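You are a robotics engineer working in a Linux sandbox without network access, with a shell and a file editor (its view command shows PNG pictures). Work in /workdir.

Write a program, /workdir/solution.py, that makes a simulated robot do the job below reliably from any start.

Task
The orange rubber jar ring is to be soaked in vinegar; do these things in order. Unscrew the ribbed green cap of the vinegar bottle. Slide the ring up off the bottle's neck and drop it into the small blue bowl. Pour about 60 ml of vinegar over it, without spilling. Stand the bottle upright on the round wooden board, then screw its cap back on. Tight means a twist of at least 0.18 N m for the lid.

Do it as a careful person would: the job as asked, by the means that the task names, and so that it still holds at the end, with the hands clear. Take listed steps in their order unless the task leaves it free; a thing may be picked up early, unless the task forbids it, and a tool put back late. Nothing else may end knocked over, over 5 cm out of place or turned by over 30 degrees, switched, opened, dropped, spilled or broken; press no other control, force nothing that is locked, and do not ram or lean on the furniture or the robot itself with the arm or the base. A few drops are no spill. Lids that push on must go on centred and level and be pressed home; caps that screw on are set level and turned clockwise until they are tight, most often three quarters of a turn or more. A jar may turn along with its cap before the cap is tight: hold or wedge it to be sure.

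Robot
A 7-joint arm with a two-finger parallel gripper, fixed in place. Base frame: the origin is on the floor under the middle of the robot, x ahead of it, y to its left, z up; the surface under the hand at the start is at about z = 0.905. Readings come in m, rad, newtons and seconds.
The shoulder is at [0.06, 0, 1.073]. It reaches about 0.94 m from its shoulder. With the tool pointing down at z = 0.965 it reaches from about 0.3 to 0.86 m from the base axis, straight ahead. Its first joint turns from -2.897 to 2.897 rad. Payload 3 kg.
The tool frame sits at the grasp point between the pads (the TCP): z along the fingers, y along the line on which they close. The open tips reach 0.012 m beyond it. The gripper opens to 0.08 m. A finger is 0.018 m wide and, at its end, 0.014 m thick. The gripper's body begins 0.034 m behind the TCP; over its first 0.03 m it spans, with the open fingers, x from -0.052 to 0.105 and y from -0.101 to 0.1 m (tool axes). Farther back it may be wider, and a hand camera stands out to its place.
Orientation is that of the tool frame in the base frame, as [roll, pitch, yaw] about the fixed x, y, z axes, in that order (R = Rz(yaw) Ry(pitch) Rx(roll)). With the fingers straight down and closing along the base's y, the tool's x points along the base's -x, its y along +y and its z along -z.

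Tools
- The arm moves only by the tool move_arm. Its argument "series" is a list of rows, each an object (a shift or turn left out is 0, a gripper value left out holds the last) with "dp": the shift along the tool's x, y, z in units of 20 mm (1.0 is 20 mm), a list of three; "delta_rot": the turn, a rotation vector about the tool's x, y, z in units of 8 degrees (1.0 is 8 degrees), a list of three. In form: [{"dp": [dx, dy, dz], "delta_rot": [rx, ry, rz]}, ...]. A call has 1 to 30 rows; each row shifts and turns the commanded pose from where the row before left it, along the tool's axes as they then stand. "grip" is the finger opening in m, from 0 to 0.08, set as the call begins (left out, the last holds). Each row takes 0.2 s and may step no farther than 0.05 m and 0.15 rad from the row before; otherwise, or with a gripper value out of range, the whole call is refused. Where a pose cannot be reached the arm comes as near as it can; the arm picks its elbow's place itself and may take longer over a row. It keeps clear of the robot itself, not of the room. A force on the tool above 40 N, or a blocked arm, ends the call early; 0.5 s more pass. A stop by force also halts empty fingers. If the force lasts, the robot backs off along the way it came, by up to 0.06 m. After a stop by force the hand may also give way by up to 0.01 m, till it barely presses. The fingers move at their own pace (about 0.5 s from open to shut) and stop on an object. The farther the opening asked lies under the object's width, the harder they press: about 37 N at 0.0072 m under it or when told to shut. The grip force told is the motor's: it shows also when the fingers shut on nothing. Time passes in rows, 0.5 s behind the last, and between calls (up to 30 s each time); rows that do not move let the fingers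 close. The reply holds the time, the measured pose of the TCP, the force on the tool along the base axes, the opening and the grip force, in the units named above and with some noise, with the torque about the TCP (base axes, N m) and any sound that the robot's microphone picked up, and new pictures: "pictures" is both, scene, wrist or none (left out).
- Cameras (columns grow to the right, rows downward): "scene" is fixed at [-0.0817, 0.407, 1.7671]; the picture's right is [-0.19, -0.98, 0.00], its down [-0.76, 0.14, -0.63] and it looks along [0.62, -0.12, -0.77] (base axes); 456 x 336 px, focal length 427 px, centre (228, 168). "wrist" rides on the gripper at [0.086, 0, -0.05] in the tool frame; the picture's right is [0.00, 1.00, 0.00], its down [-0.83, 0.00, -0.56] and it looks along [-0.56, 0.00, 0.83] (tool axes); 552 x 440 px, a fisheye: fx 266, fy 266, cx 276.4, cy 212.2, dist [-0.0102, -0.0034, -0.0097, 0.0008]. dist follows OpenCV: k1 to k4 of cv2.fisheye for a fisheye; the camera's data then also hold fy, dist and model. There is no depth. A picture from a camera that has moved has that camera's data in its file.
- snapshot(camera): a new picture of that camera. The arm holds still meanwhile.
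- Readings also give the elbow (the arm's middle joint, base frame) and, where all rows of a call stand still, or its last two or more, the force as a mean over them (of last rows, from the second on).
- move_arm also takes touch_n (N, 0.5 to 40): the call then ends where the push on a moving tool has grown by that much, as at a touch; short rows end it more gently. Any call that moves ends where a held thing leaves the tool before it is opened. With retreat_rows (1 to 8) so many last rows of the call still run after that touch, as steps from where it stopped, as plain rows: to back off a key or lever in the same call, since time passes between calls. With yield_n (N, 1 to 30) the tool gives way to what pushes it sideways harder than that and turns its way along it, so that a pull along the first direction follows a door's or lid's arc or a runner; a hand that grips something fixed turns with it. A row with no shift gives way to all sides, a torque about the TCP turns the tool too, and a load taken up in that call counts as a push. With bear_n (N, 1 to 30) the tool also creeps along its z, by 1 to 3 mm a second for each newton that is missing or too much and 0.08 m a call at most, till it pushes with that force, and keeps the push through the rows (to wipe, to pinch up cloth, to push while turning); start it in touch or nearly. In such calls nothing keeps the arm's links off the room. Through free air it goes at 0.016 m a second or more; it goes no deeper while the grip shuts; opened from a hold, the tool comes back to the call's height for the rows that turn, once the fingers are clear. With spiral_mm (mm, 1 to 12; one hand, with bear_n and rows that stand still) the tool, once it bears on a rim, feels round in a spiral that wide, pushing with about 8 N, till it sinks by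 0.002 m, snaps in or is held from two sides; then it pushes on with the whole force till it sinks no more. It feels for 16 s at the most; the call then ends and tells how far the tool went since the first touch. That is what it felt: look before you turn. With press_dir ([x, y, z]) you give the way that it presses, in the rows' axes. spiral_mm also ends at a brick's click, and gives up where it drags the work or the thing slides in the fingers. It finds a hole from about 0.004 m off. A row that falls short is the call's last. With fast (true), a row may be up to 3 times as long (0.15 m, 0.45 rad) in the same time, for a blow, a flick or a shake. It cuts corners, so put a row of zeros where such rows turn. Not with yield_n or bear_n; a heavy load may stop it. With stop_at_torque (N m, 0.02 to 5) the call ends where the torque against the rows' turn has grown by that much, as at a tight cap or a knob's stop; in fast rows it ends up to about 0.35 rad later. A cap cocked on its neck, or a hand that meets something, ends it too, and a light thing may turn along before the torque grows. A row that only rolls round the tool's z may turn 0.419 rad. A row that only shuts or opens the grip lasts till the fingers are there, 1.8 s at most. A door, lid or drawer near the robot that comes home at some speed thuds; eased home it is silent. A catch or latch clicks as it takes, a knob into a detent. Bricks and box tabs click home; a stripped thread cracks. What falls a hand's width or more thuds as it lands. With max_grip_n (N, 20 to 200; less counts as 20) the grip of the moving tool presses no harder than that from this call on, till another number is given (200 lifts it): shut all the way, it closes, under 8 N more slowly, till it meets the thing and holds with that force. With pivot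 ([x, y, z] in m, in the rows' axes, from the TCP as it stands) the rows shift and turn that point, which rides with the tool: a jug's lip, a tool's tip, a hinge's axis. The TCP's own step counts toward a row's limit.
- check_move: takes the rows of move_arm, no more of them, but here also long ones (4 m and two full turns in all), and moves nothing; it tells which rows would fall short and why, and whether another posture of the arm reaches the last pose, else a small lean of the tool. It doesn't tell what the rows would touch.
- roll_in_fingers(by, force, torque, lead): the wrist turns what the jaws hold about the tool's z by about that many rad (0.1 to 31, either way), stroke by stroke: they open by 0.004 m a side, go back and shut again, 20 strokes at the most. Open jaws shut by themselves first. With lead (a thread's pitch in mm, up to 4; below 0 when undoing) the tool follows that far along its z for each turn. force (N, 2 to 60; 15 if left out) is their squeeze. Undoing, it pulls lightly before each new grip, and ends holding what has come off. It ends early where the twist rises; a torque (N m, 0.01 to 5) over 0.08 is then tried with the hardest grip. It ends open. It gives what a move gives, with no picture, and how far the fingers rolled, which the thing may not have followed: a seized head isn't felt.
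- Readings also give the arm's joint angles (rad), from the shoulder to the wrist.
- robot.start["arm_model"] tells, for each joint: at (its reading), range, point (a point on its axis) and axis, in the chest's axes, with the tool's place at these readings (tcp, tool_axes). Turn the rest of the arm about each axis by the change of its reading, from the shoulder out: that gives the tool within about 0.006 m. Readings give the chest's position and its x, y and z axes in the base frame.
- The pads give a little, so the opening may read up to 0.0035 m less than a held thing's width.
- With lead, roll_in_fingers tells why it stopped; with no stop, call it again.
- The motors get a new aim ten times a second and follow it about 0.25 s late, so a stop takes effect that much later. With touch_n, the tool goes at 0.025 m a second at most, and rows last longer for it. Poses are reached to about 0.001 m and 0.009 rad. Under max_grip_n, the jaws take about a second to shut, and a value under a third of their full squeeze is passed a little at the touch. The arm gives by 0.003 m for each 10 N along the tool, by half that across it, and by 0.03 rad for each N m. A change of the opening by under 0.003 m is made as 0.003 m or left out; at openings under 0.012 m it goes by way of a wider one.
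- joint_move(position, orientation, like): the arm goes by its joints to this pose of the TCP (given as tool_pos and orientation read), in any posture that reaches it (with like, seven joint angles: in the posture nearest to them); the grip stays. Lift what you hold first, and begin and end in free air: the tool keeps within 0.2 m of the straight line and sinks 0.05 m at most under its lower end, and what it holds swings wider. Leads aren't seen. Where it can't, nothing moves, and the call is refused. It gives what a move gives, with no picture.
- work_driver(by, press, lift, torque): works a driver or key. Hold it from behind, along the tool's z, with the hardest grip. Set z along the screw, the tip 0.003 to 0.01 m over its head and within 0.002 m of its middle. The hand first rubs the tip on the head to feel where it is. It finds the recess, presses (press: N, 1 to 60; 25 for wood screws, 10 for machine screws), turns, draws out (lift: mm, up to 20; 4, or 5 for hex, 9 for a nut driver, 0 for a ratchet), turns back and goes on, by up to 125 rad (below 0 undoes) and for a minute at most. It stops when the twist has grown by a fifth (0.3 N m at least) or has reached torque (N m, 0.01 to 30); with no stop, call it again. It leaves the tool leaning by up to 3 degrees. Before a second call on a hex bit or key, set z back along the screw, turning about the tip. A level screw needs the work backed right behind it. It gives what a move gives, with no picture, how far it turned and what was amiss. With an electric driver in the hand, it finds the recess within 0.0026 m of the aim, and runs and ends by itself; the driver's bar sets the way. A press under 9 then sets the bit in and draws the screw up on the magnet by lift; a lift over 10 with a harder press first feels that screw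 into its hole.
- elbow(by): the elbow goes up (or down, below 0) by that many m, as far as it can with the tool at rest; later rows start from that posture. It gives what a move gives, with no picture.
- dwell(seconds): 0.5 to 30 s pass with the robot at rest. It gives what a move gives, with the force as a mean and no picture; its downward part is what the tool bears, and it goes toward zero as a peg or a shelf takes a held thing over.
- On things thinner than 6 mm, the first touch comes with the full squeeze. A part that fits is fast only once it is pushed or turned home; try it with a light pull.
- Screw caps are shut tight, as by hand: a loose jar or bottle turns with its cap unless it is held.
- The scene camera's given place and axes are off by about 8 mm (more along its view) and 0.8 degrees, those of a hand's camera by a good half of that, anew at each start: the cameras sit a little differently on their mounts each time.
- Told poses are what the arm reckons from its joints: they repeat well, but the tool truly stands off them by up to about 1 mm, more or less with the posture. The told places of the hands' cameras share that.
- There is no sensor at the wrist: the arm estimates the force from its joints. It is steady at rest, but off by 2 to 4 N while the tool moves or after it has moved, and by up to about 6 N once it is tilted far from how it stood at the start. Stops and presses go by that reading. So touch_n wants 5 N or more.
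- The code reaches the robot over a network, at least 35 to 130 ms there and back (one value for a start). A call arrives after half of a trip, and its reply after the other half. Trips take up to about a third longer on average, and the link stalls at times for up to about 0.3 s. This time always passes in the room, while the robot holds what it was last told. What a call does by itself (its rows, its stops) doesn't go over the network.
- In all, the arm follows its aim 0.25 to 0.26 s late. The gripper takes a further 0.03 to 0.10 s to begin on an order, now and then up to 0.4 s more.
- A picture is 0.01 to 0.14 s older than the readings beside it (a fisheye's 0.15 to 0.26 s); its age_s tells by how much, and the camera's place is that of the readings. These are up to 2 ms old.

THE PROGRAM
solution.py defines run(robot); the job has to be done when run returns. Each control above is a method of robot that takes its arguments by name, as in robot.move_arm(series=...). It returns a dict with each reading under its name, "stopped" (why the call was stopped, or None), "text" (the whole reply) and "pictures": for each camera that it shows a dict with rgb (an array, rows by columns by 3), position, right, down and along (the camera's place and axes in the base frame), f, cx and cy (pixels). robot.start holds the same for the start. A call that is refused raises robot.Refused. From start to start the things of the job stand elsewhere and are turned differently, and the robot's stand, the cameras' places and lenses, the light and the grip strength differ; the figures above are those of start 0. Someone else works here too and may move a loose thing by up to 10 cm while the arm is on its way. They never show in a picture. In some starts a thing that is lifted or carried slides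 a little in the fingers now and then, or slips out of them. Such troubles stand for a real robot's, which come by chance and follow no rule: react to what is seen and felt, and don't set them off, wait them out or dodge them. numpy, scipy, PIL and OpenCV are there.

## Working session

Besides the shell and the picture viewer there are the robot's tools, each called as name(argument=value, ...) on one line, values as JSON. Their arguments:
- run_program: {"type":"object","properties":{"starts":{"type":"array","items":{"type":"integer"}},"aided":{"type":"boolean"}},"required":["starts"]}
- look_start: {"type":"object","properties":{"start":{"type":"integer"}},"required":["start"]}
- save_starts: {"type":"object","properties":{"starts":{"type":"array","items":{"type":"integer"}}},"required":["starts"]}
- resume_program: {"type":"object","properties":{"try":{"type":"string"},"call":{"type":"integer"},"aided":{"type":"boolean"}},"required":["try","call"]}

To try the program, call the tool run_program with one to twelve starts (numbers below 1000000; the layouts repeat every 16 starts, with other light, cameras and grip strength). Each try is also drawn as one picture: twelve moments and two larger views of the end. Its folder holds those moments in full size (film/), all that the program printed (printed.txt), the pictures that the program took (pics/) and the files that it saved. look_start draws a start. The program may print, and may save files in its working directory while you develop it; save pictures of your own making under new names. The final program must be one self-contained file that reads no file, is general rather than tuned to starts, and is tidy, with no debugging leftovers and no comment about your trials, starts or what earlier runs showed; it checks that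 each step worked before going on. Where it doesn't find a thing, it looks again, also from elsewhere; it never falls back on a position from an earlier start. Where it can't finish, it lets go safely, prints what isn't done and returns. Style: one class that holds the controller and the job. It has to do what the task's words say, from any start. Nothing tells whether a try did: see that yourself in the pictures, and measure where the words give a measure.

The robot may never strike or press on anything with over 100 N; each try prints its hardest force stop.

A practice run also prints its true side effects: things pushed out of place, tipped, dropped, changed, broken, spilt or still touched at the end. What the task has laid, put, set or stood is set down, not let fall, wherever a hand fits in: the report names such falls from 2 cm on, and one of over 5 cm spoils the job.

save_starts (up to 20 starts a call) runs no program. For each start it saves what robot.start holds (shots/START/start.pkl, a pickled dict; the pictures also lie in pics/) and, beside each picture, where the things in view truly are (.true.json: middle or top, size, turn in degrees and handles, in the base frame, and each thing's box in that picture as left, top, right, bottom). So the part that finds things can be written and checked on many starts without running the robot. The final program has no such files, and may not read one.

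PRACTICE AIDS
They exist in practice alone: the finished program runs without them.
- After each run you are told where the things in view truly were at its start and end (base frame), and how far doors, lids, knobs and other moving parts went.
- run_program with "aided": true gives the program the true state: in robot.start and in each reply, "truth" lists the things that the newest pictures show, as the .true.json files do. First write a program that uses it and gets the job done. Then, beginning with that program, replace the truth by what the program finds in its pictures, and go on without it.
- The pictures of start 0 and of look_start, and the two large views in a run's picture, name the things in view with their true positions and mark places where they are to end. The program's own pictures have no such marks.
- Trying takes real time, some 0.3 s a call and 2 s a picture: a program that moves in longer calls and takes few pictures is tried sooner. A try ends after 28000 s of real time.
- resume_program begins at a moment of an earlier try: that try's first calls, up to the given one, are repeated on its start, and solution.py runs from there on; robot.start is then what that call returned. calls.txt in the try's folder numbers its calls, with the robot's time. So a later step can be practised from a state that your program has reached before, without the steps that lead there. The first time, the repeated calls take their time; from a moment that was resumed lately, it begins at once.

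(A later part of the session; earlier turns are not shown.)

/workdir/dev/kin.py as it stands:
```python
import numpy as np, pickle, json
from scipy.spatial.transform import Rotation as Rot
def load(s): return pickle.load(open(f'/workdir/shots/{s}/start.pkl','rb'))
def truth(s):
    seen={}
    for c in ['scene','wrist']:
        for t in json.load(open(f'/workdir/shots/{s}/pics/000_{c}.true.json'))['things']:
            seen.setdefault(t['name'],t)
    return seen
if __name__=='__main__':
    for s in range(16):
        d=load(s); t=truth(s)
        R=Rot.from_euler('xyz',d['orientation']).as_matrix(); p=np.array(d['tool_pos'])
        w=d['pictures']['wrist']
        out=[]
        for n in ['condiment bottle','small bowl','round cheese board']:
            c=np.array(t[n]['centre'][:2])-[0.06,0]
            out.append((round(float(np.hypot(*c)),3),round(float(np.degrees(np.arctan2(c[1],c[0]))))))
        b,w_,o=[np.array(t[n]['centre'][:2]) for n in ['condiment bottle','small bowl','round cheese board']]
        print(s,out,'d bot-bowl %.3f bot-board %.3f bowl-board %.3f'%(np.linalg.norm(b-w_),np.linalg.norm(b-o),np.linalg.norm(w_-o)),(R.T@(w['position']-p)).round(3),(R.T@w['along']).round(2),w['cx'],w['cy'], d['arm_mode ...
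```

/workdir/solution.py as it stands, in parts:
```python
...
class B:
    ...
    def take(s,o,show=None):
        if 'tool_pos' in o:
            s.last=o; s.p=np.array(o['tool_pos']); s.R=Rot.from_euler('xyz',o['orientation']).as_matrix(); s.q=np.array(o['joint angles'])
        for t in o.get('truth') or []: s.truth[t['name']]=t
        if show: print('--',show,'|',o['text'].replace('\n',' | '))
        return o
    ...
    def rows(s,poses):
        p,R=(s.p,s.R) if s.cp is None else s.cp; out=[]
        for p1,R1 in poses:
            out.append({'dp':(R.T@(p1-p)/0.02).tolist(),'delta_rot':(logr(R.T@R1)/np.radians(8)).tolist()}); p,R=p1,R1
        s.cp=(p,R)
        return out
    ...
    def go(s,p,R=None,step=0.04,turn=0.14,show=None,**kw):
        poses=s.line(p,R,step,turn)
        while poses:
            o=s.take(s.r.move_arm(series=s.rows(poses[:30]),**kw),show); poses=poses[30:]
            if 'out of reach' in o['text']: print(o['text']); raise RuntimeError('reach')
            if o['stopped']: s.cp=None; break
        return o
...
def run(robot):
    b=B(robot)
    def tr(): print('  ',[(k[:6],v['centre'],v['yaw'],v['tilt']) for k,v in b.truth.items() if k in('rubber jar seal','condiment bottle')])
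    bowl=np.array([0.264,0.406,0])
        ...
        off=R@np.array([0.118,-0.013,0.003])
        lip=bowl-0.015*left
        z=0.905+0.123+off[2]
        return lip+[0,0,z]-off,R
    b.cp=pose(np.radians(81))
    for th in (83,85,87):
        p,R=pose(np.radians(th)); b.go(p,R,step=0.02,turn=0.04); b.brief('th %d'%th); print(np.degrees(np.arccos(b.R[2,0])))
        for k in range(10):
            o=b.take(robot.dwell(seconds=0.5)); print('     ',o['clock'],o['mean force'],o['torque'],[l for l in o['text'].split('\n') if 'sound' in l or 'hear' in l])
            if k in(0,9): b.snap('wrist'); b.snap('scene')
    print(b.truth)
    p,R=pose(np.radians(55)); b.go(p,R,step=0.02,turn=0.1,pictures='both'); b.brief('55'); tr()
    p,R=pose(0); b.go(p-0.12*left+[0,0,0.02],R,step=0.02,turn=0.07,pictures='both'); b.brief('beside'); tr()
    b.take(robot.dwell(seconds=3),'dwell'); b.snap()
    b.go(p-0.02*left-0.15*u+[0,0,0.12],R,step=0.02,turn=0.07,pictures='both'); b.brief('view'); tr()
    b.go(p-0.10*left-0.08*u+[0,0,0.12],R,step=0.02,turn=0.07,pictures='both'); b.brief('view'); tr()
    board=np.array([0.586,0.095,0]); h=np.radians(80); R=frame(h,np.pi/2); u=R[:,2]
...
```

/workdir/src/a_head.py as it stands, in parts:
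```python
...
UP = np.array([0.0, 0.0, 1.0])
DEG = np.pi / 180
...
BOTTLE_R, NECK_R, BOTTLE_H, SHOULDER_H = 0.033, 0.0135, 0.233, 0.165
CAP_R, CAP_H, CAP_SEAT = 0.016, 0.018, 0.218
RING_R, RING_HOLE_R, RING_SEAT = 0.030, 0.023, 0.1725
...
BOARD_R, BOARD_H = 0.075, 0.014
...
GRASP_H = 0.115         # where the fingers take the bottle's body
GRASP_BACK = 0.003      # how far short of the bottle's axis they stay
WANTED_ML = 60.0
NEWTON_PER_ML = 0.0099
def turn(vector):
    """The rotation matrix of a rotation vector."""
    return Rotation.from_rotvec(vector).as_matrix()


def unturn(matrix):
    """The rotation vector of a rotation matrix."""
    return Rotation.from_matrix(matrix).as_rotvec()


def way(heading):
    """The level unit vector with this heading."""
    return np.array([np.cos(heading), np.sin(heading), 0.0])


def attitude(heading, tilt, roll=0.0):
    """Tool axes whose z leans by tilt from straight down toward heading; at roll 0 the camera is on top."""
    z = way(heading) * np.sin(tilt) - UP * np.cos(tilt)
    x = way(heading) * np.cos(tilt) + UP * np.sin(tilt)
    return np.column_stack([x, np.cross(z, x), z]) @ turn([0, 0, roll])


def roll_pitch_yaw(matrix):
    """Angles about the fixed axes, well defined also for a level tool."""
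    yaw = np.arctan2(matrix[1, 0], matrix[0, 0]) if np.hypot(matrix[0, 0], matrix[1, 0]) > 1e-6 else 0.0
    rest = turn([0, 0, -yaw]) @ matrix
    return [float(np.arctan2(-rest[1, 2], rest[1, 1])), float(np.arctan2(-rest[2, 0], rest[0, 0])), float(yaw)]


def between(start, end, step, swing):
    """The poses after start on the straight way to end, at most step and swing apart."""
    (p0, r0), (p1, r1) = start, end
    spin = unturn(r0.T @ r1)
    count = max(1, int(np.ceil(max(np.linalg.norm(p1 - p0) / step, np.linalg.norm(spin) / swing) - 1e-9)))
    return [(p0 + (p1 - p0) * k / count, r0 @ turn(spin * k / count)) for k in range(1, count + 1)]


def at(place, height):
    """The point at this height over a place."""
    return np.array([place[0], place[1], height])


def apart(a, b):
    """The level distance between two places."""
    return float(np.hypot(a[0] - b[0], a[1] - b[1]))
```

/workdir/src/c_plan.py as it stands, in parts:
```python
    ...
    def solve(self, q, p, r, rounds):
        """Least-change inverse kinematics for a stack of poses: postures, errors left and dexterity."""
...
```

```bash
cd /workdir/src; cat > e_job.py <<'E'
    # ------------------------------------------------------------------ coming to things

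    def come_to(self, name, paths_at, meant, near=0.015):
        """Goes to the start of the best path at a thing and looks at it; follows it if it has been moved.

        Gives the path's index and the path, set right by the look.
        """
        for _ in range(6):
            place = getattr(self, name)
            index = self.travel(paths_at(place), meant)
            if index is None:
                raise RuntimeError(f'no way to get at the {name}')
            if not self.see(name, self.look()):
                self.search(name)
            elif apart(getattr(self, name), place) < near:
                return index, paths_at(getattr(self, name))[index]
        raise RuntimeError(f'the {name} does not stay where it was seen')

    def side_headings(self, place):
        return self.bearing(place) + np.radians([s * a for s in (1, -1) for a in range(20, 121, 10)])

    # ------------------------------------------------------------------ the cap

    @staticmethod
    def cap_hold(tilt):
        """How far over the cap's lower edge the tool point lies when the finger tips end just above that edge."""
        return 0.012 * np.cos(tilt) + 0.009 * np.sin(tilt) + 0.0025

    def twist_paths(self, place, lean, sense):
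        """Strokes about the bottle's axis, counter-clockwise for sense 1, each begun from above the cap."""
        tilt, roll, stroke = lean
        centre = place + UP * (CAP_SEAT + self.cap_hold(tilt))
        middles = self.bearing(place) + np.radians(np.arange(-40, 41, 5) if tilt else np.arange(-180, 180, 15))
        paths = []
        for middle in middles:
            rs = [attitude(middle + sense * share * stroke, tilt, roll) for share in np.linspace(-0.5, 0.5, 9)]
            paths.append([(centre + 0.06 * UP - 0.05 * np.sin(tilt) * way(middle - sense * stroke / 2), rs[0]),
                          (centre + 0.03 * UP, rs[0])] + [(centre, r) for r in rs])
        return paths

    def twist_lean(self, place, sense):
        """The most upright way of holding the cap (tilt, roll, stroke) that the arm has room for."""
        leans = [(tilt * DEG, roll * DEG, stroke * DEG) for tilt, roll, stroke in (
            (0, 0, 200), (10, 180, 140), (18, 180, 130), (18, 180, 100), (30, 0, 100), (38, 0, 100), (38, 0, 80),
            (45, 0, 80), (45, 0, 60), (45, 0, 45))]
        costs = []
        for lean in leans:
            ranked = self.rate(self.twist_paths(place, lean, sense), ('bottle',))
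            costs.append(ranked[0][0] if ranked else np.inf)
            if costs[-1] < 1.25:
                break
        if not np.isfinite(min(costs)):
            raise RuntimeError('the cap is out of reach')
        return leans[int(np.argmin(costs))]

    def bear(self, angle, newtons, row, wait=0, **options):
        """Presses straight down and turns the hand about the upright through the tool point."""
        p, r = self.aim
        count = max(1, int(np.ceil(abs(angle) / row)))
        poses = [(p, r)] * wait + [(p, turn(UP * angle * k / count) @ r) for k in range(1, count + 1)]
        push = -r.T @ self.give(r) @ UP
        before = self.r
        whole = self.follow(poses, bear_n=newtons, press_dir=(push / np.linalg.norm(push)).tolist(), **options)
        return angle if whole else unturn(self.r @ before.T)[2]

    def twist_felt(self):
        """The torque on the hand about the upright, from the one joint that measures it well."""
        return float(np.dot(self.reply['torque'], self.r[:, 2]) / self.r[2, 2])

    def new_grip(self, centre, r):
        """Lets go of the cap, swings back to the start of the stroke and takes the cap again."""
        self.go(self.p, grip=CAP_R * 2 + 0.02)
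        angle = np.arctan2(*(r @ self.aim[1].T)[[1, 0], 0])
        return angle

    def swing_back(self, centre, angle, tilt):
        """Lets go of the cap and swings the hand back by angle about the bottle's axis."""
        self.go(self.p, grip=0.054)
        r, count = self.aim[1], int(np.ceil(abs(angle) / (0.14 if tilt else 0.4)))
        self.go(centre)
        self.follow([(centre, turn(UP * angle * k / count) @ r) for k in range(1, count + 1)])
        self.go_exactly(centre)

    def pinch_cap(self):
        if abs(self.grip(0.0) - 2 * CAP_R) > 0.004:
            self.grip(0.08)
            return False
        return True

    def uncap(self):
        for _ in range(4):
            self.lean = tilt, _, stroke = self.twist_lean(self.bottle, 1)
            _, path = self.come_to('bottle', lambda place: self.twist_paths(place, self.lean, 1), ('bottle',))
            centre = path[2][0]
            self.go(*path[1])
            self.go_exactly(centre)
            free, turned = 0.0, 0.0
            while self.pinch_cap():
                done = 0.0
                while done < stroke - 0.01 and free < 375 * DEG:
                    tight = free < 30 * DEG
                    angle = min(stroke - done, 35 * DEG if tight else 375 * DEG - free + 0.01)
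                    self.bear(angle, 30 if tight else 10, (6 if tight or tilt else 16) * DEG, wait=0 if done else 3)
                    done += angle
                    free = free + angle if -self.twist_felt() < 0.22 or not tight else 0.0
                    self.log('unscrew', np.degrees([done, free]), self.twist_felt())
                turned += done
                if free >= 375 * DEG or turned > 1100 * DEG:
                    break
                centre = at(centre, self.p[2])
                self.swing_back(centre, -done, tilt)
            else:
                self.go(*path[0])
                continue
            self.go(self.p)
            self.go(self.aim[0] + 0.03 * UP, step=0.006)
            if self.bottle_stayed(self.look()):
                self.held = 'cap'
                self.go(self.aim[0] + 0.04 * UP - 0.04 * way(self.bearing(self.p)))
                return
            self.go(self.aim[0] - 0.035 * UP, touch_n=8)
            self.grip(0.08)
            self.go(self.aim[0] + 0.06 * UP)
        raise RuntimeError('the cap did not come off')

    def cap_paths(self, place, lean):
        """Ways down to a cap that lies on the table."""
        tilt, roll, _ = lean
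        centre = at(place, self.table + self.cap_hold(tilt))
        return [[(centre + UP * rise, attitude(heading, tilt, roll)) for rise in (0.09, 0.045, 0.0)]
                for heading in self.bearing(place) + np.radians(np.arange(-180, 180, 20))]

    def park_cap(self):
        for spot in self.free_spots():
            paths = self.cap_paths(spot, self.lean)
            index = self.travel(paths, ('table',))
            if index is not None:
                break
        else:
            raise RuntimeError('no free place for the cap')
        self.look()
        down = paths[index][-1][0]
        self.go(down + 0.012 * UP, step=0.02)
        self.go(down - 0.012 * UP, touch_n=6)
        self.grip(0.06)
        self.held, self.cap = None, at(self.p, self.table)
        self.go(*paths[index][0], grip=0.08)
        self.see('cap', self.look())

    def fetch_cap(self):
        for _ in range(4):
            _, path = self.come_to('cap', lambda place: self.cap_paths(place, self.lean), ('cap', 'table'))
            self.go(*path[1])
            self.go_exactly(*path[2])
            taken = self.pinch_cap()
            self.go(*path[0], step=0.02)
            if taken and self.width > CAP_R:
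                self.held, self.cap = 'cap', None
                return
        raise RuntimeError('could not pick up the cap')

    def recap(self):
        self.lean = tilt, _, stroke = self.twist_lean(self.bottle, -1)
        self.fetch_cap()
        _, path = self.come_to('bottle', lambda place: self.twist_paths(place, self.lean, -1), ('bottle',))
        centre = path[2][0]
        self.go_exactly(*path[1])
        self.look()
        self.go_exactly(centre + 0.018 * UP)
        self.go(centre - 0.004 * UP, touch_n=6)
        self.log('seated', self.p - centre)
        self.held = None
        turned = 0.0
        while True:
            done = 0.0
            while done < stroke - 0.01:
                angle = min(stroke - done, 35 * DEG)
                self.bear(-angle, 10 if turned + done < 130 * DEG else 28, 6 * DEG, wait=0 if done else 3)
                done += angle
                self.look()
                self.log('screw', np.degrees(turned + done), self.twist_felt(), self.p - centre)
            turned += done
            if turned > 470 * DEG:
                break
            self.swing_back(at(centre, self.p[2]), done, tilt)
            self.pinch_cap()
        self.go(self.p, grip=0.08)
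        self.go(self.aim[0] + 0.05 * UP - 0.04 * way(self.bearing(self.p)))
        self.look()

    # ------------------------------------------------------------------ the ring

    def side_paths(self, place, height, lift):
        """Level ways in to the bottle's axis at this height and up again, each begun with a look from above."""
        centre = place + UP * height
        paths = []
        for heading in self.side_headings(place):
            back = centre - 0.085 * way(heading)
            stations = (at(back, place[2] + 0.27), at(back, place[2] + 0.2), back, centre - GRASP_BACK * way(heading),
                        centre + UP * lift / 2, centre + UP * lift)
            paths.append([(p, attitude(heading, 90 * DEG)) for p in stations])
        return paths

    def take_ring(self):
        _, path = self.come_to('bottle', lambda place: self.side_paths(place, RING_SEAT - 0.001, 0.13), ('bottle',))
        self.go(*path[2])
        self.look()
        centre = self.bottle + UP * (RING_SEAT - 0.001)
        self.go_exactly(centre)
        self.grip(0.039)
        self.log('ring gripped')
        for height, step in ((BOTTLE_H - 0.012, 0.01), (BOTTLE_H + 0.012, 0.004), (BOTTLE_H + 0.07, 0.012)):
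            for _ in range(3):
                if self.go(self.bottle + UP * height, step=step):
                    break
            self.look()
            self.log('ring up')
        self.held = 'ring'

    def drop_ring(self):
        def paths_at(place):
            return [[(at(place + 0.008 * way(heading), self.table + height), attitude(heading, 45 * DEG))
                     for height in (0.22, 0.15, 0.085)] for heading in np.radians(np.arange(-180, 180, 15))]
        _, path = self.come_to('bowl', paths_at, ('bowl',))
        self.go(*path[2], step=0.025)
        self.grip(0.07)
        self.held = None
        self.go(*path[0], grip=0.08)
        self.look()
        self.log('ring dropped')

    # ------------------------------------------------------------------ the bottle

    def pour_paths(self, place):
        """Rolls that tip the held bottle's mouth over the bowl, in either sense and from every side."""
        paths = []
        for sense in (1, -1):
            for heading in self.side_headings(place):
                hand = at(place + 0.132 * sense * way(heading + 90 * DEG) - GRASP_BACK * way(heading),
                          self.table + 0.125)
                paths.append([(hand + UP * 0.07 * max(0, 1 - tip / 60), attitude(heading, 90 * DEG, sense * tip * DEG))
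                              for tip in (0, 20, 40, 60, 80, 98)])
        return paths

    def stand_paths(self, place):
        """Ways to set the held bottle down at a place and draw the hand away."""
        paths = []
        for heading in self.side_headings(place):
            hand = place + UP * GRASP_H - GRASP_BACK * way(heading)
            back = hand - 0.085 * way(heading)
            paths.append([(p, attitude(heading, 90 * DEG)) for p in (hand + 0.07 * UP, hand, back, back + 0.15 * UP)])
        return paths

    def board_top(self):
        return self.board + UP * BOARD_H

    def grasp_side(self):
        """The side (1 or -1) from which the hand holds the bottle best all the way: taking, pouring and standing."""
        costs = {1: 0.0, -1: 0.0}
        for paths, meant, held in ((self.side_paths(self.bottle, GRASP_H, 0.08), ('bottle',), None),
                                   (self.pour_paths(self.bowl), ('bowl',), 'bottle'),
                                   (self.stand_paths(self.board_top()), ('board', 'table'), 'bottle')):
            self.held = held
            ranked = self.rate(paths, meant)
            for side in costs:
                costs[side] += min([cost for cost, _, q, _ in ranked if side * q[4] > 0.5], default=100.0)
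        self.held = None
        self.log('sides', costs)
        return min(costs, key=costs.get)

    def take_bottle(self):
        side = self.grasp_side()
        def paths_at(place):
            paths = self.side_paths(place, GRASP_H, 0.08)
            return paths[:len(paths) // 2] if side > 0 else paths[len(paths) // 2:]
        _, path = self.come_to('bottle', paths_at, ('bottle',))
        self.go(*path[2])
        self.look()
        self.go_exactly(*path[3])
        self.grip(0.0)
        self.held = 'bottle'
        self.look()
        self.go(self.aim[0] + 0.08 * UP, step=0.016)
        self.look()
        self.log('bottle up')

    def weigh(self):
        reply = self.note(self.robot.dwell(seconds=0.5))
        return reply['clock'], np.array(reply['mean force'])

    def pour(self):
        index, path = self.come_to_bowl()
        self.follow([pose for a, b in zip(path[:3], path[1:4]) for pose in between(a, b, 0.03, 0.12)])
        self.look()
        hand, r60 = path[3]
        sense = np.sign(unturn(r60.T @ path[4][1])[2])
        tip, rate, last = 60.0, 0.0, None
        while tip < 97:
            tip += 7 if tip < 66 else 3 if rate < 1.0 else 1.5
            self.go(hand, r60 @ turn([0, 0, sense * (tip - 60) * DEG]))
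            clock, force = self.weigh()
            first = True
            while True:
                clock2, force2 = self.weigh()
                new = (force2[2] - force[2]) / NEWTON_PER_ML / (clock2 - clock)
                new = new if new > 1.5 or self.poured > 0 else 0.0
                if first and last is not None:
                    self.poured += (clock - last) * (0.35 * rate + 0.65 * new)
                self.poured += new * (clock2 - clock)
                rate, clock, force, first, last = new, clock2, force2, False, clock2
                self.log('pour', tip, force, round(rate, 1), round(self.poured, 1))
                if self.poured + rate * 1.5 > WANTED_ML or rate < 3.5:
                    break
            if self.poured + rate * 1.5 > WANTED_ML:
                break
        self.go(hand, r60)
        self.poured += rate * 1.0
        self.look()
        self.follow([pose for a, b in zip(path[3:0:-1], path[2::-1]) for pose in between(a, b, 0.03, 0.14)])
        self.look()
        self.log('poured', self.poured)

    def come_to_bowl(self):
        paths = self.pour_paths(self.bowl)
        index = self.travel(paths, ('bowl',))
        if index is None:
            raise RuntimeError('no way to pour into the bowl')
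        self.see('bowl', self.look())
        return index, self.pour_paths(self.bowl)[index]

    def stand_bottle(self):
        paths = self.stand_paths(self.board_top())
        index = self.travel(paths, ('board', 'table'))
        if index is None:
            raise RuntimeError('no way to stand the bottle on the board')
        self.see('board', self.look())
        path = self.stand_paths(self.board_top())[index]
        self.go(path[1][0] + 0.02 * UP, step=0.02)
        self.go(path[1][0] - 0.01 * UP, touch_n=8)
        self.log('stood', self.p - path[1][0])
        self.grip(0.08)
        self.held, self.bottle = None, self.board_top()
        self.go(*path[2], step=0.02)
        self.go(*path[3])
        self.see('bottle', self.look())

    def check_bowl(self):
        paths = [[(at(self.bowl - 0.0 * way(heading), self.table + 0.2), attitude(heading, 30 * DEG))]
                 for heading in np.radians(np.arange(-180, 180, 15))]
        self.travel(paths)
        self.look()

    def work(self):
        self.survey()
        self.uncap()
        self.park_cap()
        self.take_ring()
        self.drop_ring()
        self.take_bottle()
        self.pour()
        self.stand_bottle()
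        self.check_bowl()
        self.recap()

E
cat > d_truth.py <<'E'
    def survey(self):
        T = self.robot.truth
        self.bottle = at(T['condiment bottle']['centre'], self.table)
        self.bowl = at(T['small bowl']['centre'], self.table)
        self.board = at(T['round cheese board']['centre'], self.table)
        self.views = [self.reply['pictures']['wrist']]
        middle = (self.bottle + self.bowl + self.board) / 3
        bearing = self.bearing(middle)
        hover = at(self.shoulder + way(bearing) * np.clip(apart(middle, self.shoulder), 0.45, 0.58), self.table + 0.38)
        paths = [[(hover, attitude(bearing + (start + k * 70) * DEG, 0)) for k in range(4)] for start in range(-180, 180, 15)]
        path = paths[self.travel(paths)]
        for p, r in path:
            self.go(p, r, swing=0.4)
            self.views.append(self.look())

    def see(self, name, picture):
        key = {'bottle': 'condiment bottle', 'bowl': 'small bowl', 'board': 'round cheese board', 'cap': 'lid'}[name]
        now = {t['name']: t for t in self.reply.get('truth') or []}
        if key not in now:
            self.log('not in view', name)
        t = self.robot.truth[key]
        setattr(self, name, at(t['centre'], getattr(self, name)[2]))
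        return True

    def search(self, name):
        raise RuntimeError('lost ' + name)

    def bottle_stayed(self, picture):
        return self.robot.truth['condiment bottle']['centre'][2] < self.bottle[2] + 0.13

    def free_spots(self):
        things = np.array([self.bottle, self.bowl, self.board])
        spots = []
        for a in np.arange(0, 1.01, 0.05):
            for b in np.arange(0, 1.01 - a, 0.05):
                s = np.array([a, b, 1 - a - b]) @ things
                gap = min(apart(s, t) - r for t, r in zip(things, (0.06, 0.08, 0.08)))
                spots.append((-min(gap, 0.12) + max(0, apart(s, self.shoulder) - 0.66), s))
        return [s for _, s in sorted(spots, key=lambda x: x[0])[:10]]

E
cat > z_dev.py <<'E'


import pickle, time as _time, traceback
np.set_printoptions(precision=4, suppress=True, linewidth=220)


class Spy:
    def __init__(s, robot):
        s.r, s.start, s.truth, s.calls = robot, robot.start, {}, [('start', {}, robot.start)]
        s.take(robot.start)

    def take(s, o):
        for t in o.get('truth') or []:
            s.truth[t['name']] = t

    def __getattr__(s, name):
        if name == 'Refused':
            return s.r.Refused
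        def call(**kw):
            o = getattr(s.r, name)(**kw)
            s.calls.append((name, kw, o)); s.take(o)
            extra = [l for l in o['text'].split('\n') if not l.startswith(('clock', 'tool_pos', 'orientation', 'ft_force', 'torque', 'grip_width', 'grasp_force', 'joint', 'elbow', 'chest', 'stops so far', 'mean force', 'truth', 'picture'))]
            extra = [l[:260] for l in extra if l.strip() and '.png' not in l]
            if extra: print('   [%d] %s %s' % (len(s.calls) - 1, name, ' | '.join(extra)))
            return o
        return call


def _log(self, tag, *more):
    o = self.reply
    T = self.robot.truth
    seen = {t['name'] for t in o.get('truth') or []}
    tr = ' '.join('%s%s y%d t%d' % (n[:3], T[n]['centre'], T[n]['yaw'], T[n]['tilt']) for n in ('condiment bottle', 'lid', 'rubber jar seal') if n in seen)
    print('[%d] %.1fs %s' % (len(self.robot.calls) - 1, o['clock'], tag), *more, '| p', self.p, 'F', o['ft_force'], 'T', o['torque'], 'w', o['grip_width'], o['grasp_force'], tr, flush=True)


Job.log = _log


def _wrap(name):
    inner = getattr(Job, name)
    def outer(self, *a, **k):
        self.log('>> ' + name, self.q.round(2))
        return inner(self, *a, **k)
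    setattr(Job, name, outer)


for _n in STEPS:
    _wrap(_n)
_run = run


def run(robot):
    spy = Spy(robot)
    try:
        _run(spy)
    except Exception:
        traceback.print_exc()
    finally:
        pickle.dump(spy.calls, open('calls.pkl', 'wb'))
E
cat > f_tail.py <<'E'

def run(robot):
    Job(robot).work()
E
cat > /workdir/dev/build.sh <<'E'
#!/bin/bash
# build.sh vision-file job-file [extra]
cd /workdir/src
{ cat a_head.py b_motion.py c_plan.py $1 $2 f_tail.py; echo "STEPS='${STEPS:-survey uncap park_cap take_ring drop_ring take_bottle pour stand_bottle check_bowl recap}'.split()"; cat $3 z_dev.py; } > ../solution.py
python3 -m py_compile ../solution.py
E
chmod +x /workdir/dev/build.sh; /workdir/dev/build.sh d_truth.py e_job.py
cat > /workdir/dev/fake.py <<'E'
"""Kinematic stand-in for the robot, to check plans offline."""
import sys,copy,time; sys.path.insert(0,'/workdir/dev')
from kin import load,truth
import numpy as np
ns={}; exec(open('/workdir/solution.py').read(),ns); globals().update(ns)
class Fake:
    class Refused(Exception): pass
    def __init__(s,n,shift=None):
        s.start=load(n); s.T=copy.deepcopy(truth(n))
        if shift is not None:
            for k,d in shift.items():
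                for kk in ([k] if k!='condiment bottle' else [k,'lid','rubber jar seal']): s.T[kk]['centre'][0]+=d[0]; s.T[kk]['centre'][1]+=d[1]
        s.start['truth']=list(s.T.values()); s.k=Job(s); s.q=s.k.q.copy(); s.p,s.R=s.k.p,s.k.r; s.t=0; s.w=0.08; s.job=None; s.fz=0
    def reply(s,stop=None,text=''):
        d=dict(s.start); d.update(stopped=stop,text=text,clock=round(s.t,1),tool_pos=s.p.tolist(),orientation=roll_pitch_yaw(s.R),ft_force=[0,0,0],torque=[0,0,0],grip_width=s.w); d['joint angles']=s.q.tolist(); d['truth']=list(s.T.values()); d['mean force']=[0,0,s.fz]
        return d
    def move_arm(s,series,grip=None,**kw):
        text=''
        if grip is not None:
            if grip==0: grip=0.031 if abs(s.R[2,2])>0.3 else 0.0635
            if grip>s.w and s.job.held=='cap': s.T['lid']['centre']=s.p.tolist()
            if grip>s.w and s.job.held=='bottle': s.T['condiment bottle']['centre']=s.p.tolist()
            s.w=grip
        for r in series:
            dp=np.array(r['dp'])*0.02; w=np.array(r['delta_rot'])*8*DEG
            assert np.linalg.norm(dp)<=0.0501 and (np.linalg.norm(w)<=0.15 or (np.linalg.norm(w[:2])<1e-6 and abs(w[2])<=0.419 and np.linalg.norm(dp)<1e-9)),(dp,w)
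            s.p=s.p+s.R@dp; s.R=s.R@turn(w); q,e,_=s.k.solve(s.q[None],s.p[None],s.R[None],6); s.q=q[0]; s.t+=0.2
            if e[0]>2e-3: text='out of reach %s %s'%(e,s.q)
        s.t+=0.55
        return s.reply(None,text)
    def joint_move(s,position,orientation,like):
        s.t+=1.5+1.6*np.abs(np.array(like)-s.q).max(); s.q=np.array(like); s.p=np.array(position); s.R=Rotation.from_euler('xyz',orientation).as_matrix()
        if V: print('      jump',s.p,s.q.round(2))
        return s.reply()
    def snapshot(s,camera): return s.reply()
    def dwell(s,seconds):
        s.t+=seconds+0.55
        if s.R[2,0]<0.17: s.fz+=0.06
        return s.reply()
V=len(sys.argv)>1
if __name__=='__main__':
    if not V: Job.log=lambda *a: None
    for n in (map(int,sys.argv[1:]) if V else range(16)):
        f=Fake(n); j=Job(Spy(f)); f.job=j; t0=time.time()
        try: j.work(); print(n,'ok',round(f.t),'cpu',round(time.time()-t0,1),np.degrees(j.lean),flush=True)
        except RuntimeError as e: print(n,'FAIL',e,round(f.t),flush=True)
E
cd /workdir; OMP_NUM_THREADS=1 python3 dev/fake.py
```

```text
0 ok 203 cpu 2.8 [  0.   0. 200.]
1 ok 183 cpu 2.8 [  0.   0. 200.]
2 FAIL no free place for the cap 34Traceback (most recent call last):
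  File "/workdir/dev/fake.py", line 45, in <module>
    try: j.work(); print(n,'ok',round(f.t),'cpu',round(time.time()-t0,1),np.degrees(j.lean),flush=True)
         ~~~~~~^^
  File "<string>", line 716, in work
  File "<string>", line 772, in outer
  File "<string>", line 505, in park_cap
  File "<string>", line 152, in grip
  File "<string>", line 116, in follow
  File "<string>", line 748, in call
  File "/workdir/dev/fake.py", line 21, in move_arm
    if grip>s.w and s.job.held=='cap': s.T['lid']['centre']=s.p.tolist()
                                       ~~~^^^^^^^
KeyError: 'lid'
```

```bash
cd /workdir; python3 - <<'E'
import re
s=open('src/d_truth.py').read()
i=s.index('    def free_spots')
s=s[:i]+'''    def free_spots(self):
        things = np.array([self.bottle, self.bowl, self.board])
        spots = []
        for a in np.arange(0, 1.01, 0.1):
            for b in np.arange(0, 1.01 - a, 0.1):
                for out in (0, 0.05, 0.1, 0.15):
                    s = np.array([a, b, 1 - a - b]) @ things
                    s = s + out * way(self.bearing(s))
                    gap = min(apart(s, t) - r for t, r in zip(things, (0.06, 0.08, 0.08)))
                    spots.append((-min(gap, 0.12) + 0.5 * max(0, apart(s, self.shoulder) - 0.7) + 0.1 * out, s))
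        return [s for _, s in sorted(spots, key=lambda x: x[0])[:20]]

'''
open('src/d_truth.py','w').write(s)
s=open('dev/fake.py').read()
s=s.replace("s.T=copy.deepcopy(truth(n))","s.T=copy.deepcopy(truth(n))\n        for k in ('lid','rubber jar seal'): s.T.setdefault(k,dict(copy.deepcopy(s.T['condiment bottle']),name=k))")
open('dev/fake.py','w').write(s)
E
dev/build.sh d_truth.py e_job.py; OMP_NUM_THREADS=1 python3 dev/fake.py
```

```text
0 ok 203 cpu 3.0 [  0.   0. 200.]
1 ok 183 cpu 2.9 [  0.   0. 200.]
2 ok 191 cpu 3.0 [ 18. 180. 130.]
3 ok 228 cpu 3.7 [38.  0. 80.]
4 ok 191 cpu 2.9 [ 10. 180. 140.]
5 ok 185 cpu 3.3 [  0.   0. 200.]
6 ok 213 cpu 4.2 [38.  0. 80.]
7 ok 194 cpu 3.8 [ 10. 180. 140.]
8 ok 185 cpu 3.2 [  0.   0. 200.]
9 FAIL no way to get at the bottle 133
10 ok 208 cpu 3.4 [  0.   0. 200.]
11 FAIL no way to get at the bottle 147
12 ok 178 cpu 2.8 [  0.   0. 200.]
13 ok 185 cpu 2.9 [  0.   0. 200.]
14 FAIL no way to get at the bottle 122
15 ok 186 cpu 3.9 [  0.   0. 200.]
```

```bash
cd /workdir; OMP_NUM_THREADS=1 python3 dev/fake.py 9 11 14 | grep -v -E "pour [0-9]|screw|ring up" | cut -c1-150
```

```text
[0] 0.0s >> survey [ 0.73 -0.65  0.1   2.09  0.06  1.7   0.82] | p [0.2713 0.2616 1.2968] F [0.0, 0.0, 0.0] T [0.0, 0.0, 0.0] w 0.0799 0.1 con[0.355, 
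      jump [0.4564 0.4234 1.285 ] [ 0.84  0.11 -0.02  1.38  0.    1.65  1.05]
[9] 7.5s >> uncap [ 0.71  0.11  0.12  1.38 -0.01  1.65 -2.61] | p [0.4564 0.4234 1.285 ] F [0, 0, 0] T [0, 0, 0] w 0.08 0.1 con[0.355, 0.379, 1.021] y
      jump [0.355  0.379  1.1975] [ 0.81 -0.26  0.09  2.03  0.02  1.37  0.68]
[26] 33.8s >> park_cap [ 1.11 -0.38 -0.17  2.12 -0.06  1.41 -2.31] | p [0.3304 0.3474 1.2075] F [0, 0, 0] T [0, 0, 0] w 0.031 0.1 con[0.355, 0.379, 1.
      jump [0.4361 0.4357 1.2354] [ 0.86  0.05  0.03  1.58 -0.09  1.51 -1.84]
      jump [0.5435 0.4845 1.0095] [ 0.6   0.48  0.23  1.57 -0.12  1.1  -1.33]
[34] 42.4s >> take_ring [ 0.6   0.48  0.23  1.57 -0.12  1.1  -1.33] | p [0.5435 0.4845 1.0095] F [0, 0, 0] T [0, 0, 0] w 0.08 0.1 con[0.355, 0.379, 1.
      jump [0.3884 0.4516 1.2351] [ 1.13  0.26  0.08  1.39 -0.69  1.96 -1.37]
      jump [0.2879 0.4312 1.175 ] [ 1.6   0.18 -0.08  1.97 -1.19  2.07 -0.9 ]
[41] 51.2s ring gripped | p [0.355  0.379  1.0765] F [0, 0, 0] T [0, 0, 0] w 0.039 0.1 con[0.355, 0.379, 1.021] y-164 t0 lid[0.5435, 0.4845, 0.9075] y
[47] 56.0s >> drop_ring [ 1.52  0.01 -0.14  2.11 -1.31  1.97 -0.97] | p [0.355 0.379 1.208] F [0, 0, 0] T [0, 0, 0] w 0.039 0.1 con[0.355, 0.379, 1.02
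      jump [0.3952 0.4783 1.253 ] [ 1.23  0.14  0.08  1.69 -1.14  1.72 -1.35]
      jump [0.4447 0.5759 1.125 ] [ 0.92  0.37  0.3   1.57 -0.94  1.27 -1.37]
[54] 64.3s ring dropped | p [0.4447 0.5759 1.125 ] F [0, 0, 0] T [0, 0, 0] w 0.08 0.1 con[0.355, 0.379, 1.021] y-164 t0 lid[0.5435, 0.4845, 0.9075] y-
[54] 64.3s >> take_bottle [ 0.92  0.37  0.3   1.57 -0.94  1.27 -1.37] | p [0.4447 0.5759 1.125 ] F [0, 0, 0] T [0, 0, 0] w 0.08 0.1 con[0.355, 0.379, 
[54] 64.3s sides {1: np.float64(2.4003433762253246), -1: np.float64(2.401917381854327)} | p [0.4447 0.5759 1.125 ] F [0, 0, 0] T [0, 0, 0] w 0.08 0.1 
      jump [0.413  0.3672 1.2377] [ 0.53  0.27  0.23  1.26  0.15  2.17 -0.15]
      jump [0.4221 0.3268 1.175 ] [0.16 0.18 0.14 1.97 1.19 2.06 0.91]
[64] 76.1s bottle up | p [0.3574 0.3772 1.1   ] F [0, 0, 0] T [0, 0, 0] w 0.0635 0.1 con[0.355, 0.379, 1.021] y-164 t0 lid[0.5435, 0.4845, 0.9075] y-1
[64] 76.1s >> pour [0.25 0.18 0.21 2.16 1.22 1.87 0.76] | p [0.3574 0.3772 1.1   ] F [0, 0, 0] T [0, 0, 0] w 0.0635 0.1 con[0.355, 0.379, 1.021] y-164
      jump [0.4851 0.4978 1.2035] [0.51 0.3  0.03 1.75 1.54 1.59 1.06]
      jump [0.5642 0.6134 1.1   ] [ 0.78  0.66 -0.15  1.45  1.84  1.3   1.01]
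[98] 110.7s poured 61.08539944903576 | p [0.5642 0.6134 1.1   ] F [0, 0, 0] T [0, 0, 0] w 0.0635 0.1 con[0.355, 0.379, 1.021] y-164 t0 lid[0.5435, 0.4
[98] 110.7s >> stand_bottle [ 0.78  0.66 -0.15  1.45  1.84  1.3   1.01] | p [0.5642 0.6134 1.1   ] F [0, 0, 0] T [0, 0, 0] w 0.0635 0.1 con[0.355, 0.3
      jump [0.6497 0.388  1.104 ] [ 0.6   0.36 -0.27  1.91  1.94  1.28  0.85]
[102] 114.8s stood [ 0.    0.   -0.01] | p [0.6497 0.388  1.024 ] F [0, 0, 0] T [0, 0, 0] w 0.0635 0.1 con[0.355, 0.379, 1.021] y-164 t0 lid[0.5435, 0
[106] 118.4s >> check_bowl [ 0.54  0.16 -0.35  2.    1.79  1.34  0.98] | p [0.6401 0.3036 1.184 ] F [0, 0, 0] T [0, 0, 0] w 0.08 0.1 con[0.64966151875
      jump [0.5372 0.4678 1.2371] [ 0.82  0.23 -0.34  1.59  1.17  1.41  1.38]
      jump [0.437 0.578 1.105] [ 1.11  0.42 -0.31  1.48  0.67  1.3   1.41]
[109] 123.2s >> recap [ 1.11  0.42 -0.31  1.48  0.67  1.3   1.41] | p [0.437 0.578 1.105] F [0, 0, 0] T [0, 0, 0] w 0.08 0.1 con[0.6496615187515734, 0
      jump [0.5435 0.4845 1.0109] [ 0.46  0.44  0.34  1.67  0.01  0.97 -1.07]
9 FAIL no way to get at the bottle 133
[0] 0.0s >> survey [ 0.61 -0.39  0.06  1.95  0.02  1.58  0.67] | p [0.3885 0.2728 1.2755] F [0.0, 0.0, 0.0] T [0.0, 0.0, 0.0] w 0.08 0.1 con[0.459, 0.
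      jump [0.5463 0.305  1.285 ] [ 0.57  0.09 -0.01  1.41  0.    1.65  1.05]
[9] 7.2s >> uncap [ 0.47  0.09  0.1   1.41 -0.01  1.65 -2.61] | p [0.5463 0.305  1.285 ] F [0, 0, 0] T [0, 0, 0] w 0.08 0.1 con[0.459, 0.248, 1.021] y
      jump [0.459  0.248  1.1975] [ 0.35 -0.29  0.18  2.06  0.05  1.37  0.39]
[26] 33.0s >> park_cap [ 0.7  -0.41 -0.12  2.15 -0.05  1.41 -2.58] | p [0.425  0.2269 1.2075] F [0, 0, 0] T [0, 0, 0] w 0.031 0.1 con[0.459, 0.248, 1.
      jump [0.5616 0.2979 1.1889] [ 0.98  0.19 -0.59  1.54  0.31  1.6  -1.42]
      jump [0.6524 0.3884 1.0095] [ 1.29  0.83 -1.04  1.4   0.72  1.31 -0.36]
[34] 43.5s >> take_ring [ 1.29  0.83 -1.03  1.4   0.72  1.31 -0.36] | p [0.6524 0.3884 1.0095] F [0, 0, 0] T [0, 0, 0] w 0.08 0.1 con[0.459, 0.248, 1.
      jump [0.5915 0.2456 1.1109] [ 0.63  0.39 -0.56  1.6   0.93  1.82  0.41]
      jump [0.5039 0.1758 1.175 ] [-0.04  0.16 -0.04  2.    1.19  2.09  0.89]
[41] 52.3s ring gripped | p [0.459  0.248  1.0765] F [0, 0, 0] T [0, 0, 0] w 0.039 0.1 con[0.459, 0.248, 1.021] y18 t0 lid[0.6524224594964632, 0.38843
[47] 57.1s >> drop_ring [ 0.05 -0.01  0.02  2.14  1.3   1.97  0.96] | p [0.459 0.248 1.208] F [0, 0, 0] T [0, 0, 0] w 0.039 0.1 con[0.459, 0.248, 1.02
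      jump [0.4291 0.2875 1.2773] [0.49 0.19 0.   1.3  0.38 2.3  0.12]
      jump [0.513  0.4131 1.125 ] [ 0.97  0.35 -0.01  1.53 -0.69  1.64 -1.04]
[54] 67.3s ring dropped | p [0.513  0.4131 1.125 ] F [0, 0, 0] T [0, 0, 0] w 0.08 0.1 con[0.459, 0.248, 1.021] y18 t0 lid[0.6524224594964632, 0.388438
[54] 67.3s >> take_bottle [ 0.97  0.35 -0.01  1.53 -0.69  1.64 -1.04] | p [0.513  0.4131 1.125 ] F [0, 0, 0] T [0, 0, 0] w 0.08 0.1 con[0.459, 0.248, 
[54] 67.3s sides {1: np.float64(2.956129043547641), -1: np.float64(2.974517312223143)} | p [0.513  0.4131 1.125 ] F [0, 0, 0] T [0, 0, 0] w 0.08 0.1 c
      jump [0.462  0.2523 1.2607] [0.37 0.27 0.06 1.24 0.31 2.35 0.07]
      jump [0.5039 0.1758 1.175 ] [-0.19  0.16  0.12  2.    1.18  2.07  0.89]
[64] 78.7s bottle up | p [0.4606 0.2455 1.1   ] F [0, 0, 0] T [0, 0, 0] w 0.0635 0.1 con[0.459, 0.248, 1.021] y18 t0 lid[0.6524224594964632, 0.3884387
[64] 78.7s >> pour [-0.1   0.15  0.19  2.2   1.21  1.88  0.75] | p [0.4606 0.2455 1.1   ] F [0, 0, 0] T [0, 0, 0] w 0.0635 0.1 con[0.459, 0.248, 1.021
      jump [0.3094 0.2105 1.1083] [0.2  0.14 0.5  1.97 0.01 2.3  0.  ]
      jump [0.3968 0.3504 1.1   ] [ 0.54  0.42  0.78  1.94 -1.26  2.26 -0.67]
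[98] 115.9s poured 60.99173553719011 | p [0.3968 0.3504 1.1   ] F [0, 0, 0] T [0, 0, 0] w 0.0635 0.1 con[0.459, 0.248, 1.021] y18 t0 lid[0.65242245949
[98] 115.9s >> stand_bottle [ 0.54  0.42  0.78  1.94 -1.26  2.26 -0.67] | p [0.3968 0.3504 1.1   ] F [0, 0, 0] T [0, 0, 0] w 0.0635 0.1 con[0.459, 0.2
      jump [0.3568 0.274  1.1769] [0.45 0.29 0.17 1.57 0.29 2.49 0.25]
      jump [0.6716 0.2441 1.104 ] [ 0.41  0.55 -0.46  1.69  1.65  1.86  0.95]
[103] 125.5s stood [ 0.    0.   -0.01] | p [0.6716 0.2441 1.024 ] F [0, 0, 0] T [0, 0, 0] w 0.0635 0.1 con[0.459, 0.248, 1.021] y18 t0 lid[0.652422459
[107] 129.1s >> check_bowl [ 0.29  0.52 -0.51  1.55  1.62  2.01  1.09] | p [0.6893 0.1609 1.184 ] F [0, 0, 0] T [0, 0, 0] w 0.08 0.1 con[0.67162447983
      jump [0.6025 0.3139 1.3169] [ 0.5   0.3  -0.36  1.3   1.14  1.83  1.61]
      jump [0.509 0.42  1.105] [ 0.78  0.16 -0.17  1.84  0.6   1.18  1.41]
[110] 134.0s >> recap [ 0.78  0.16 -0.17  1.84  0.6   1.18  1.41] | p [0.509 0.42  1.105] F [0, 0, 0] T [0, 0, 0] w 0.08 0.1 con[0.6716244798320029, 0
      jump [0.5889 0.4024 1.2476] [ 0.85  0.42 -0.43  1.1   0.47  1.68 -0.29]
      jump [0.6524 0.3884 1.0095] [ 1.04  0.64 -0.61  1.43  0.38  1.19 -2.29]
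11 FAIL no way to get at the bottle 147
[0] 0.0s >> survey [ 1.33 -0.24  0.03  1.69  0.01  1.7   1.36] | p [0.1557 0.4523 1.3225] F [0.0, 0.0, 0.0] T [0.0, 0.0, 0.0] w 0.0799 0.0 con[0.514, 
      jump [0.5007 0.3771 1.285 ] [ 0.89  0.11 -0.19  1.38  0.02  1.65  1.03]
[9] 7.0s >> uncap [ 0.76  0.11 -0.05  1.38  0.01  1.65 -2.62] | p [0.5007 0.3771 1.285 ] F [0, 0, 0] T [0, 0, 0] w 0.08 0.0 con[0.514, 0.368, 1.021] y
      jump [0.514  0.368  1.1975] [ 0.77  0.07 -0.09  1.66  0.01  1.42  0.69]
[26] 33.3s >> park_cap [ 0.69 -0.06 -0.01  1.79 -0.    1.41 -2.37] | p [0.4829 0.3428 1.2075] F [0, 0, 0] T [0, 0, 0] w 0.031 0.0 con[0.514, 0.368, 1.
      jump [0.5617 0.4377 1.2244] [ 0.61  0.41  0.18  1.11 -0.14  1.64 -2.02]
      jump [0.6286 0.4974 1.0095] [ 0.5   0.78  0.36  1.11 -0.26  1.3  -1.63]
[34] 42.0s >> take_ring [ 0.5   0.78  0.36  1.11 -0.26  1.3  -1.63] | p [0.6286 0.4974 1.0095] F [0, 0, 0] T [0, 0, 0] w 0.08 0.0 con[0.514, 0.368, 1.
      jump [0.5153 0.4551 1.2545] [ 0.93  0.42  0.15  1.16 -0.88  1.84 -1.6 ]
      jump [0.4411 0.4117 1.175 ] [ 1.28  0.13 -0.06  2.04 -1.46  1.72 -0.96]
[41] 50.8s ring gripped | p [0.514  0.368  1.0765] F [0, 0, 0] T [0, 0, 0] w 0.039 0.0 con[0.514, 0.368, 1.021] y21 t0 lid[0.628633224724189, 0.497420
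[47] 55.7s >> drop_ring [ 1.18  0.07 -0.14  2.05 -1.56  1.58 -1.02] | p [0.514 0.368 1.208] F [0, 0, 0] T [0, 0, 0] w 0.039 0.0 con[0.514, 0.368, 1.02
      jump [0.5101 0.523  1.2333] [ 0.87  0.25  0.26  1.62 -1.28  1.31 -1.59]
      jump [0.5107 0.6451 1.125 ] [ 0.57  0.57  0.63  1.43 -1.16  0.93 -1.77]
[54] 64.1s ring dropped | p [0.5107 0.6451 1.125 ] F [0, 0, 0] T [0, 0, 0] w 0.08 0.0 con[0.514, 0.368, 1.021] y21 t0 lid[0.628633224724189, 0.4974202
[54] 64.1s >> take_bottle [ 0.57  0.57  0.63  1.43 -1.15  0.93 -1.77] | p [0.5107 0.6451 1.125 ] F [0, 0, 0] T [0, 0, 0] w 0.08 0.0 con[0.514, 0.368, 
[54] 64.1s sides {1: np.float64(2.450978479680878), -1: np.float64(2.2699097705799227)} | p [0.5107 0.6451 1.125 ] F [0, 0, 0] T [0, 0, 0] w 0.08 0.0 
      jump [0.4346 0.3984 1.175 ] [ 1.2  -0.01  0.01  2.22 -1.57  1.57 -0.93]
[63] 72.1s bottle up | p [0.5112 0.3691 1.1   ] F [0, 0, 0] T [0, 0, 0] w 0.0635 0.0 con[0.514, 0.368, 1.021] y21 t0 lid[0.628633224724189, 0.49742021
[63] 72.1s >> pour [ 1.1   0.13 -0.08  2.23 -1.7   1.43 -0.78] | p [0.5112 0.3691 1.1   ] F [0, 0, 0] T [0, 0, 0] w 0.0635 0.0 con[0.514, 0.368, 1.021
      jump [0.4895 0.5117 1.1   ] [ 1.15  0.29 -0.02  2.   -1.81  1.3  -0.82]
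[96] 104.3s poured 61.08539944903589 | p [0.4895 0.5117 1.1   ] F [0, 0, 0] T [0, 0, 0] w 0.0635 0.0 con[0.514, 0.368, 1.021] y21 t0 lid[0.62863322472
[96] 104.3s >> stand_bottle [ 1.15  0.29 -0.02  2.   -1.81  1.3  -0.82] | p [0.4895 0.5117 1.1   ] F [0, 0, 0] T [0, 0, 0] w 0.0635 0.0 con[0.514, 0.3
      jump [0.6763 0.2873 1.104 ] [ 0.88  0.29 -0.24  1.99 -1.85  1.18 -0.79]
[100] 108.1s stood [ 0.    0.   -0.01] | p [0.6763 0.2873 1.024 ] F [0, 0, 0] T [0, 0, 0] w 0.0635 0.0 con[0.514, 0.368, 1.021] y21 t0 lid[0.628633224
[104] 111.7s >> check_bowl [ 0.99  0.08 -0.17  2.08 -1.74  1.3  -0.95] | p [0.5994 0.3235 1.184 ] F [0, 0, 0] T [0, 0, 0] w 0.08 0.0 con[0.67628554971
      jump [0.503 0.643 1.105] [ 0.78  0.51  0.28  1.44 -0.53  0.8  -2.38]
[106] 115.5s >> recap [ 0.78  0.51  0.28  1.44 -0.53  0.8  -2.38] | p [0.503 0.643 1.105] F [0, 0, 0] T [0, 0, 0] w 0.08 0.0 con[0.67628554971514, 0.2
      jump [0.6286 0.4974 1.0095] [ 0.79  0.75 -0.12  1.11  0.09  1.28 -1.78]
14 FAIL no way to get at the bottle 122
```

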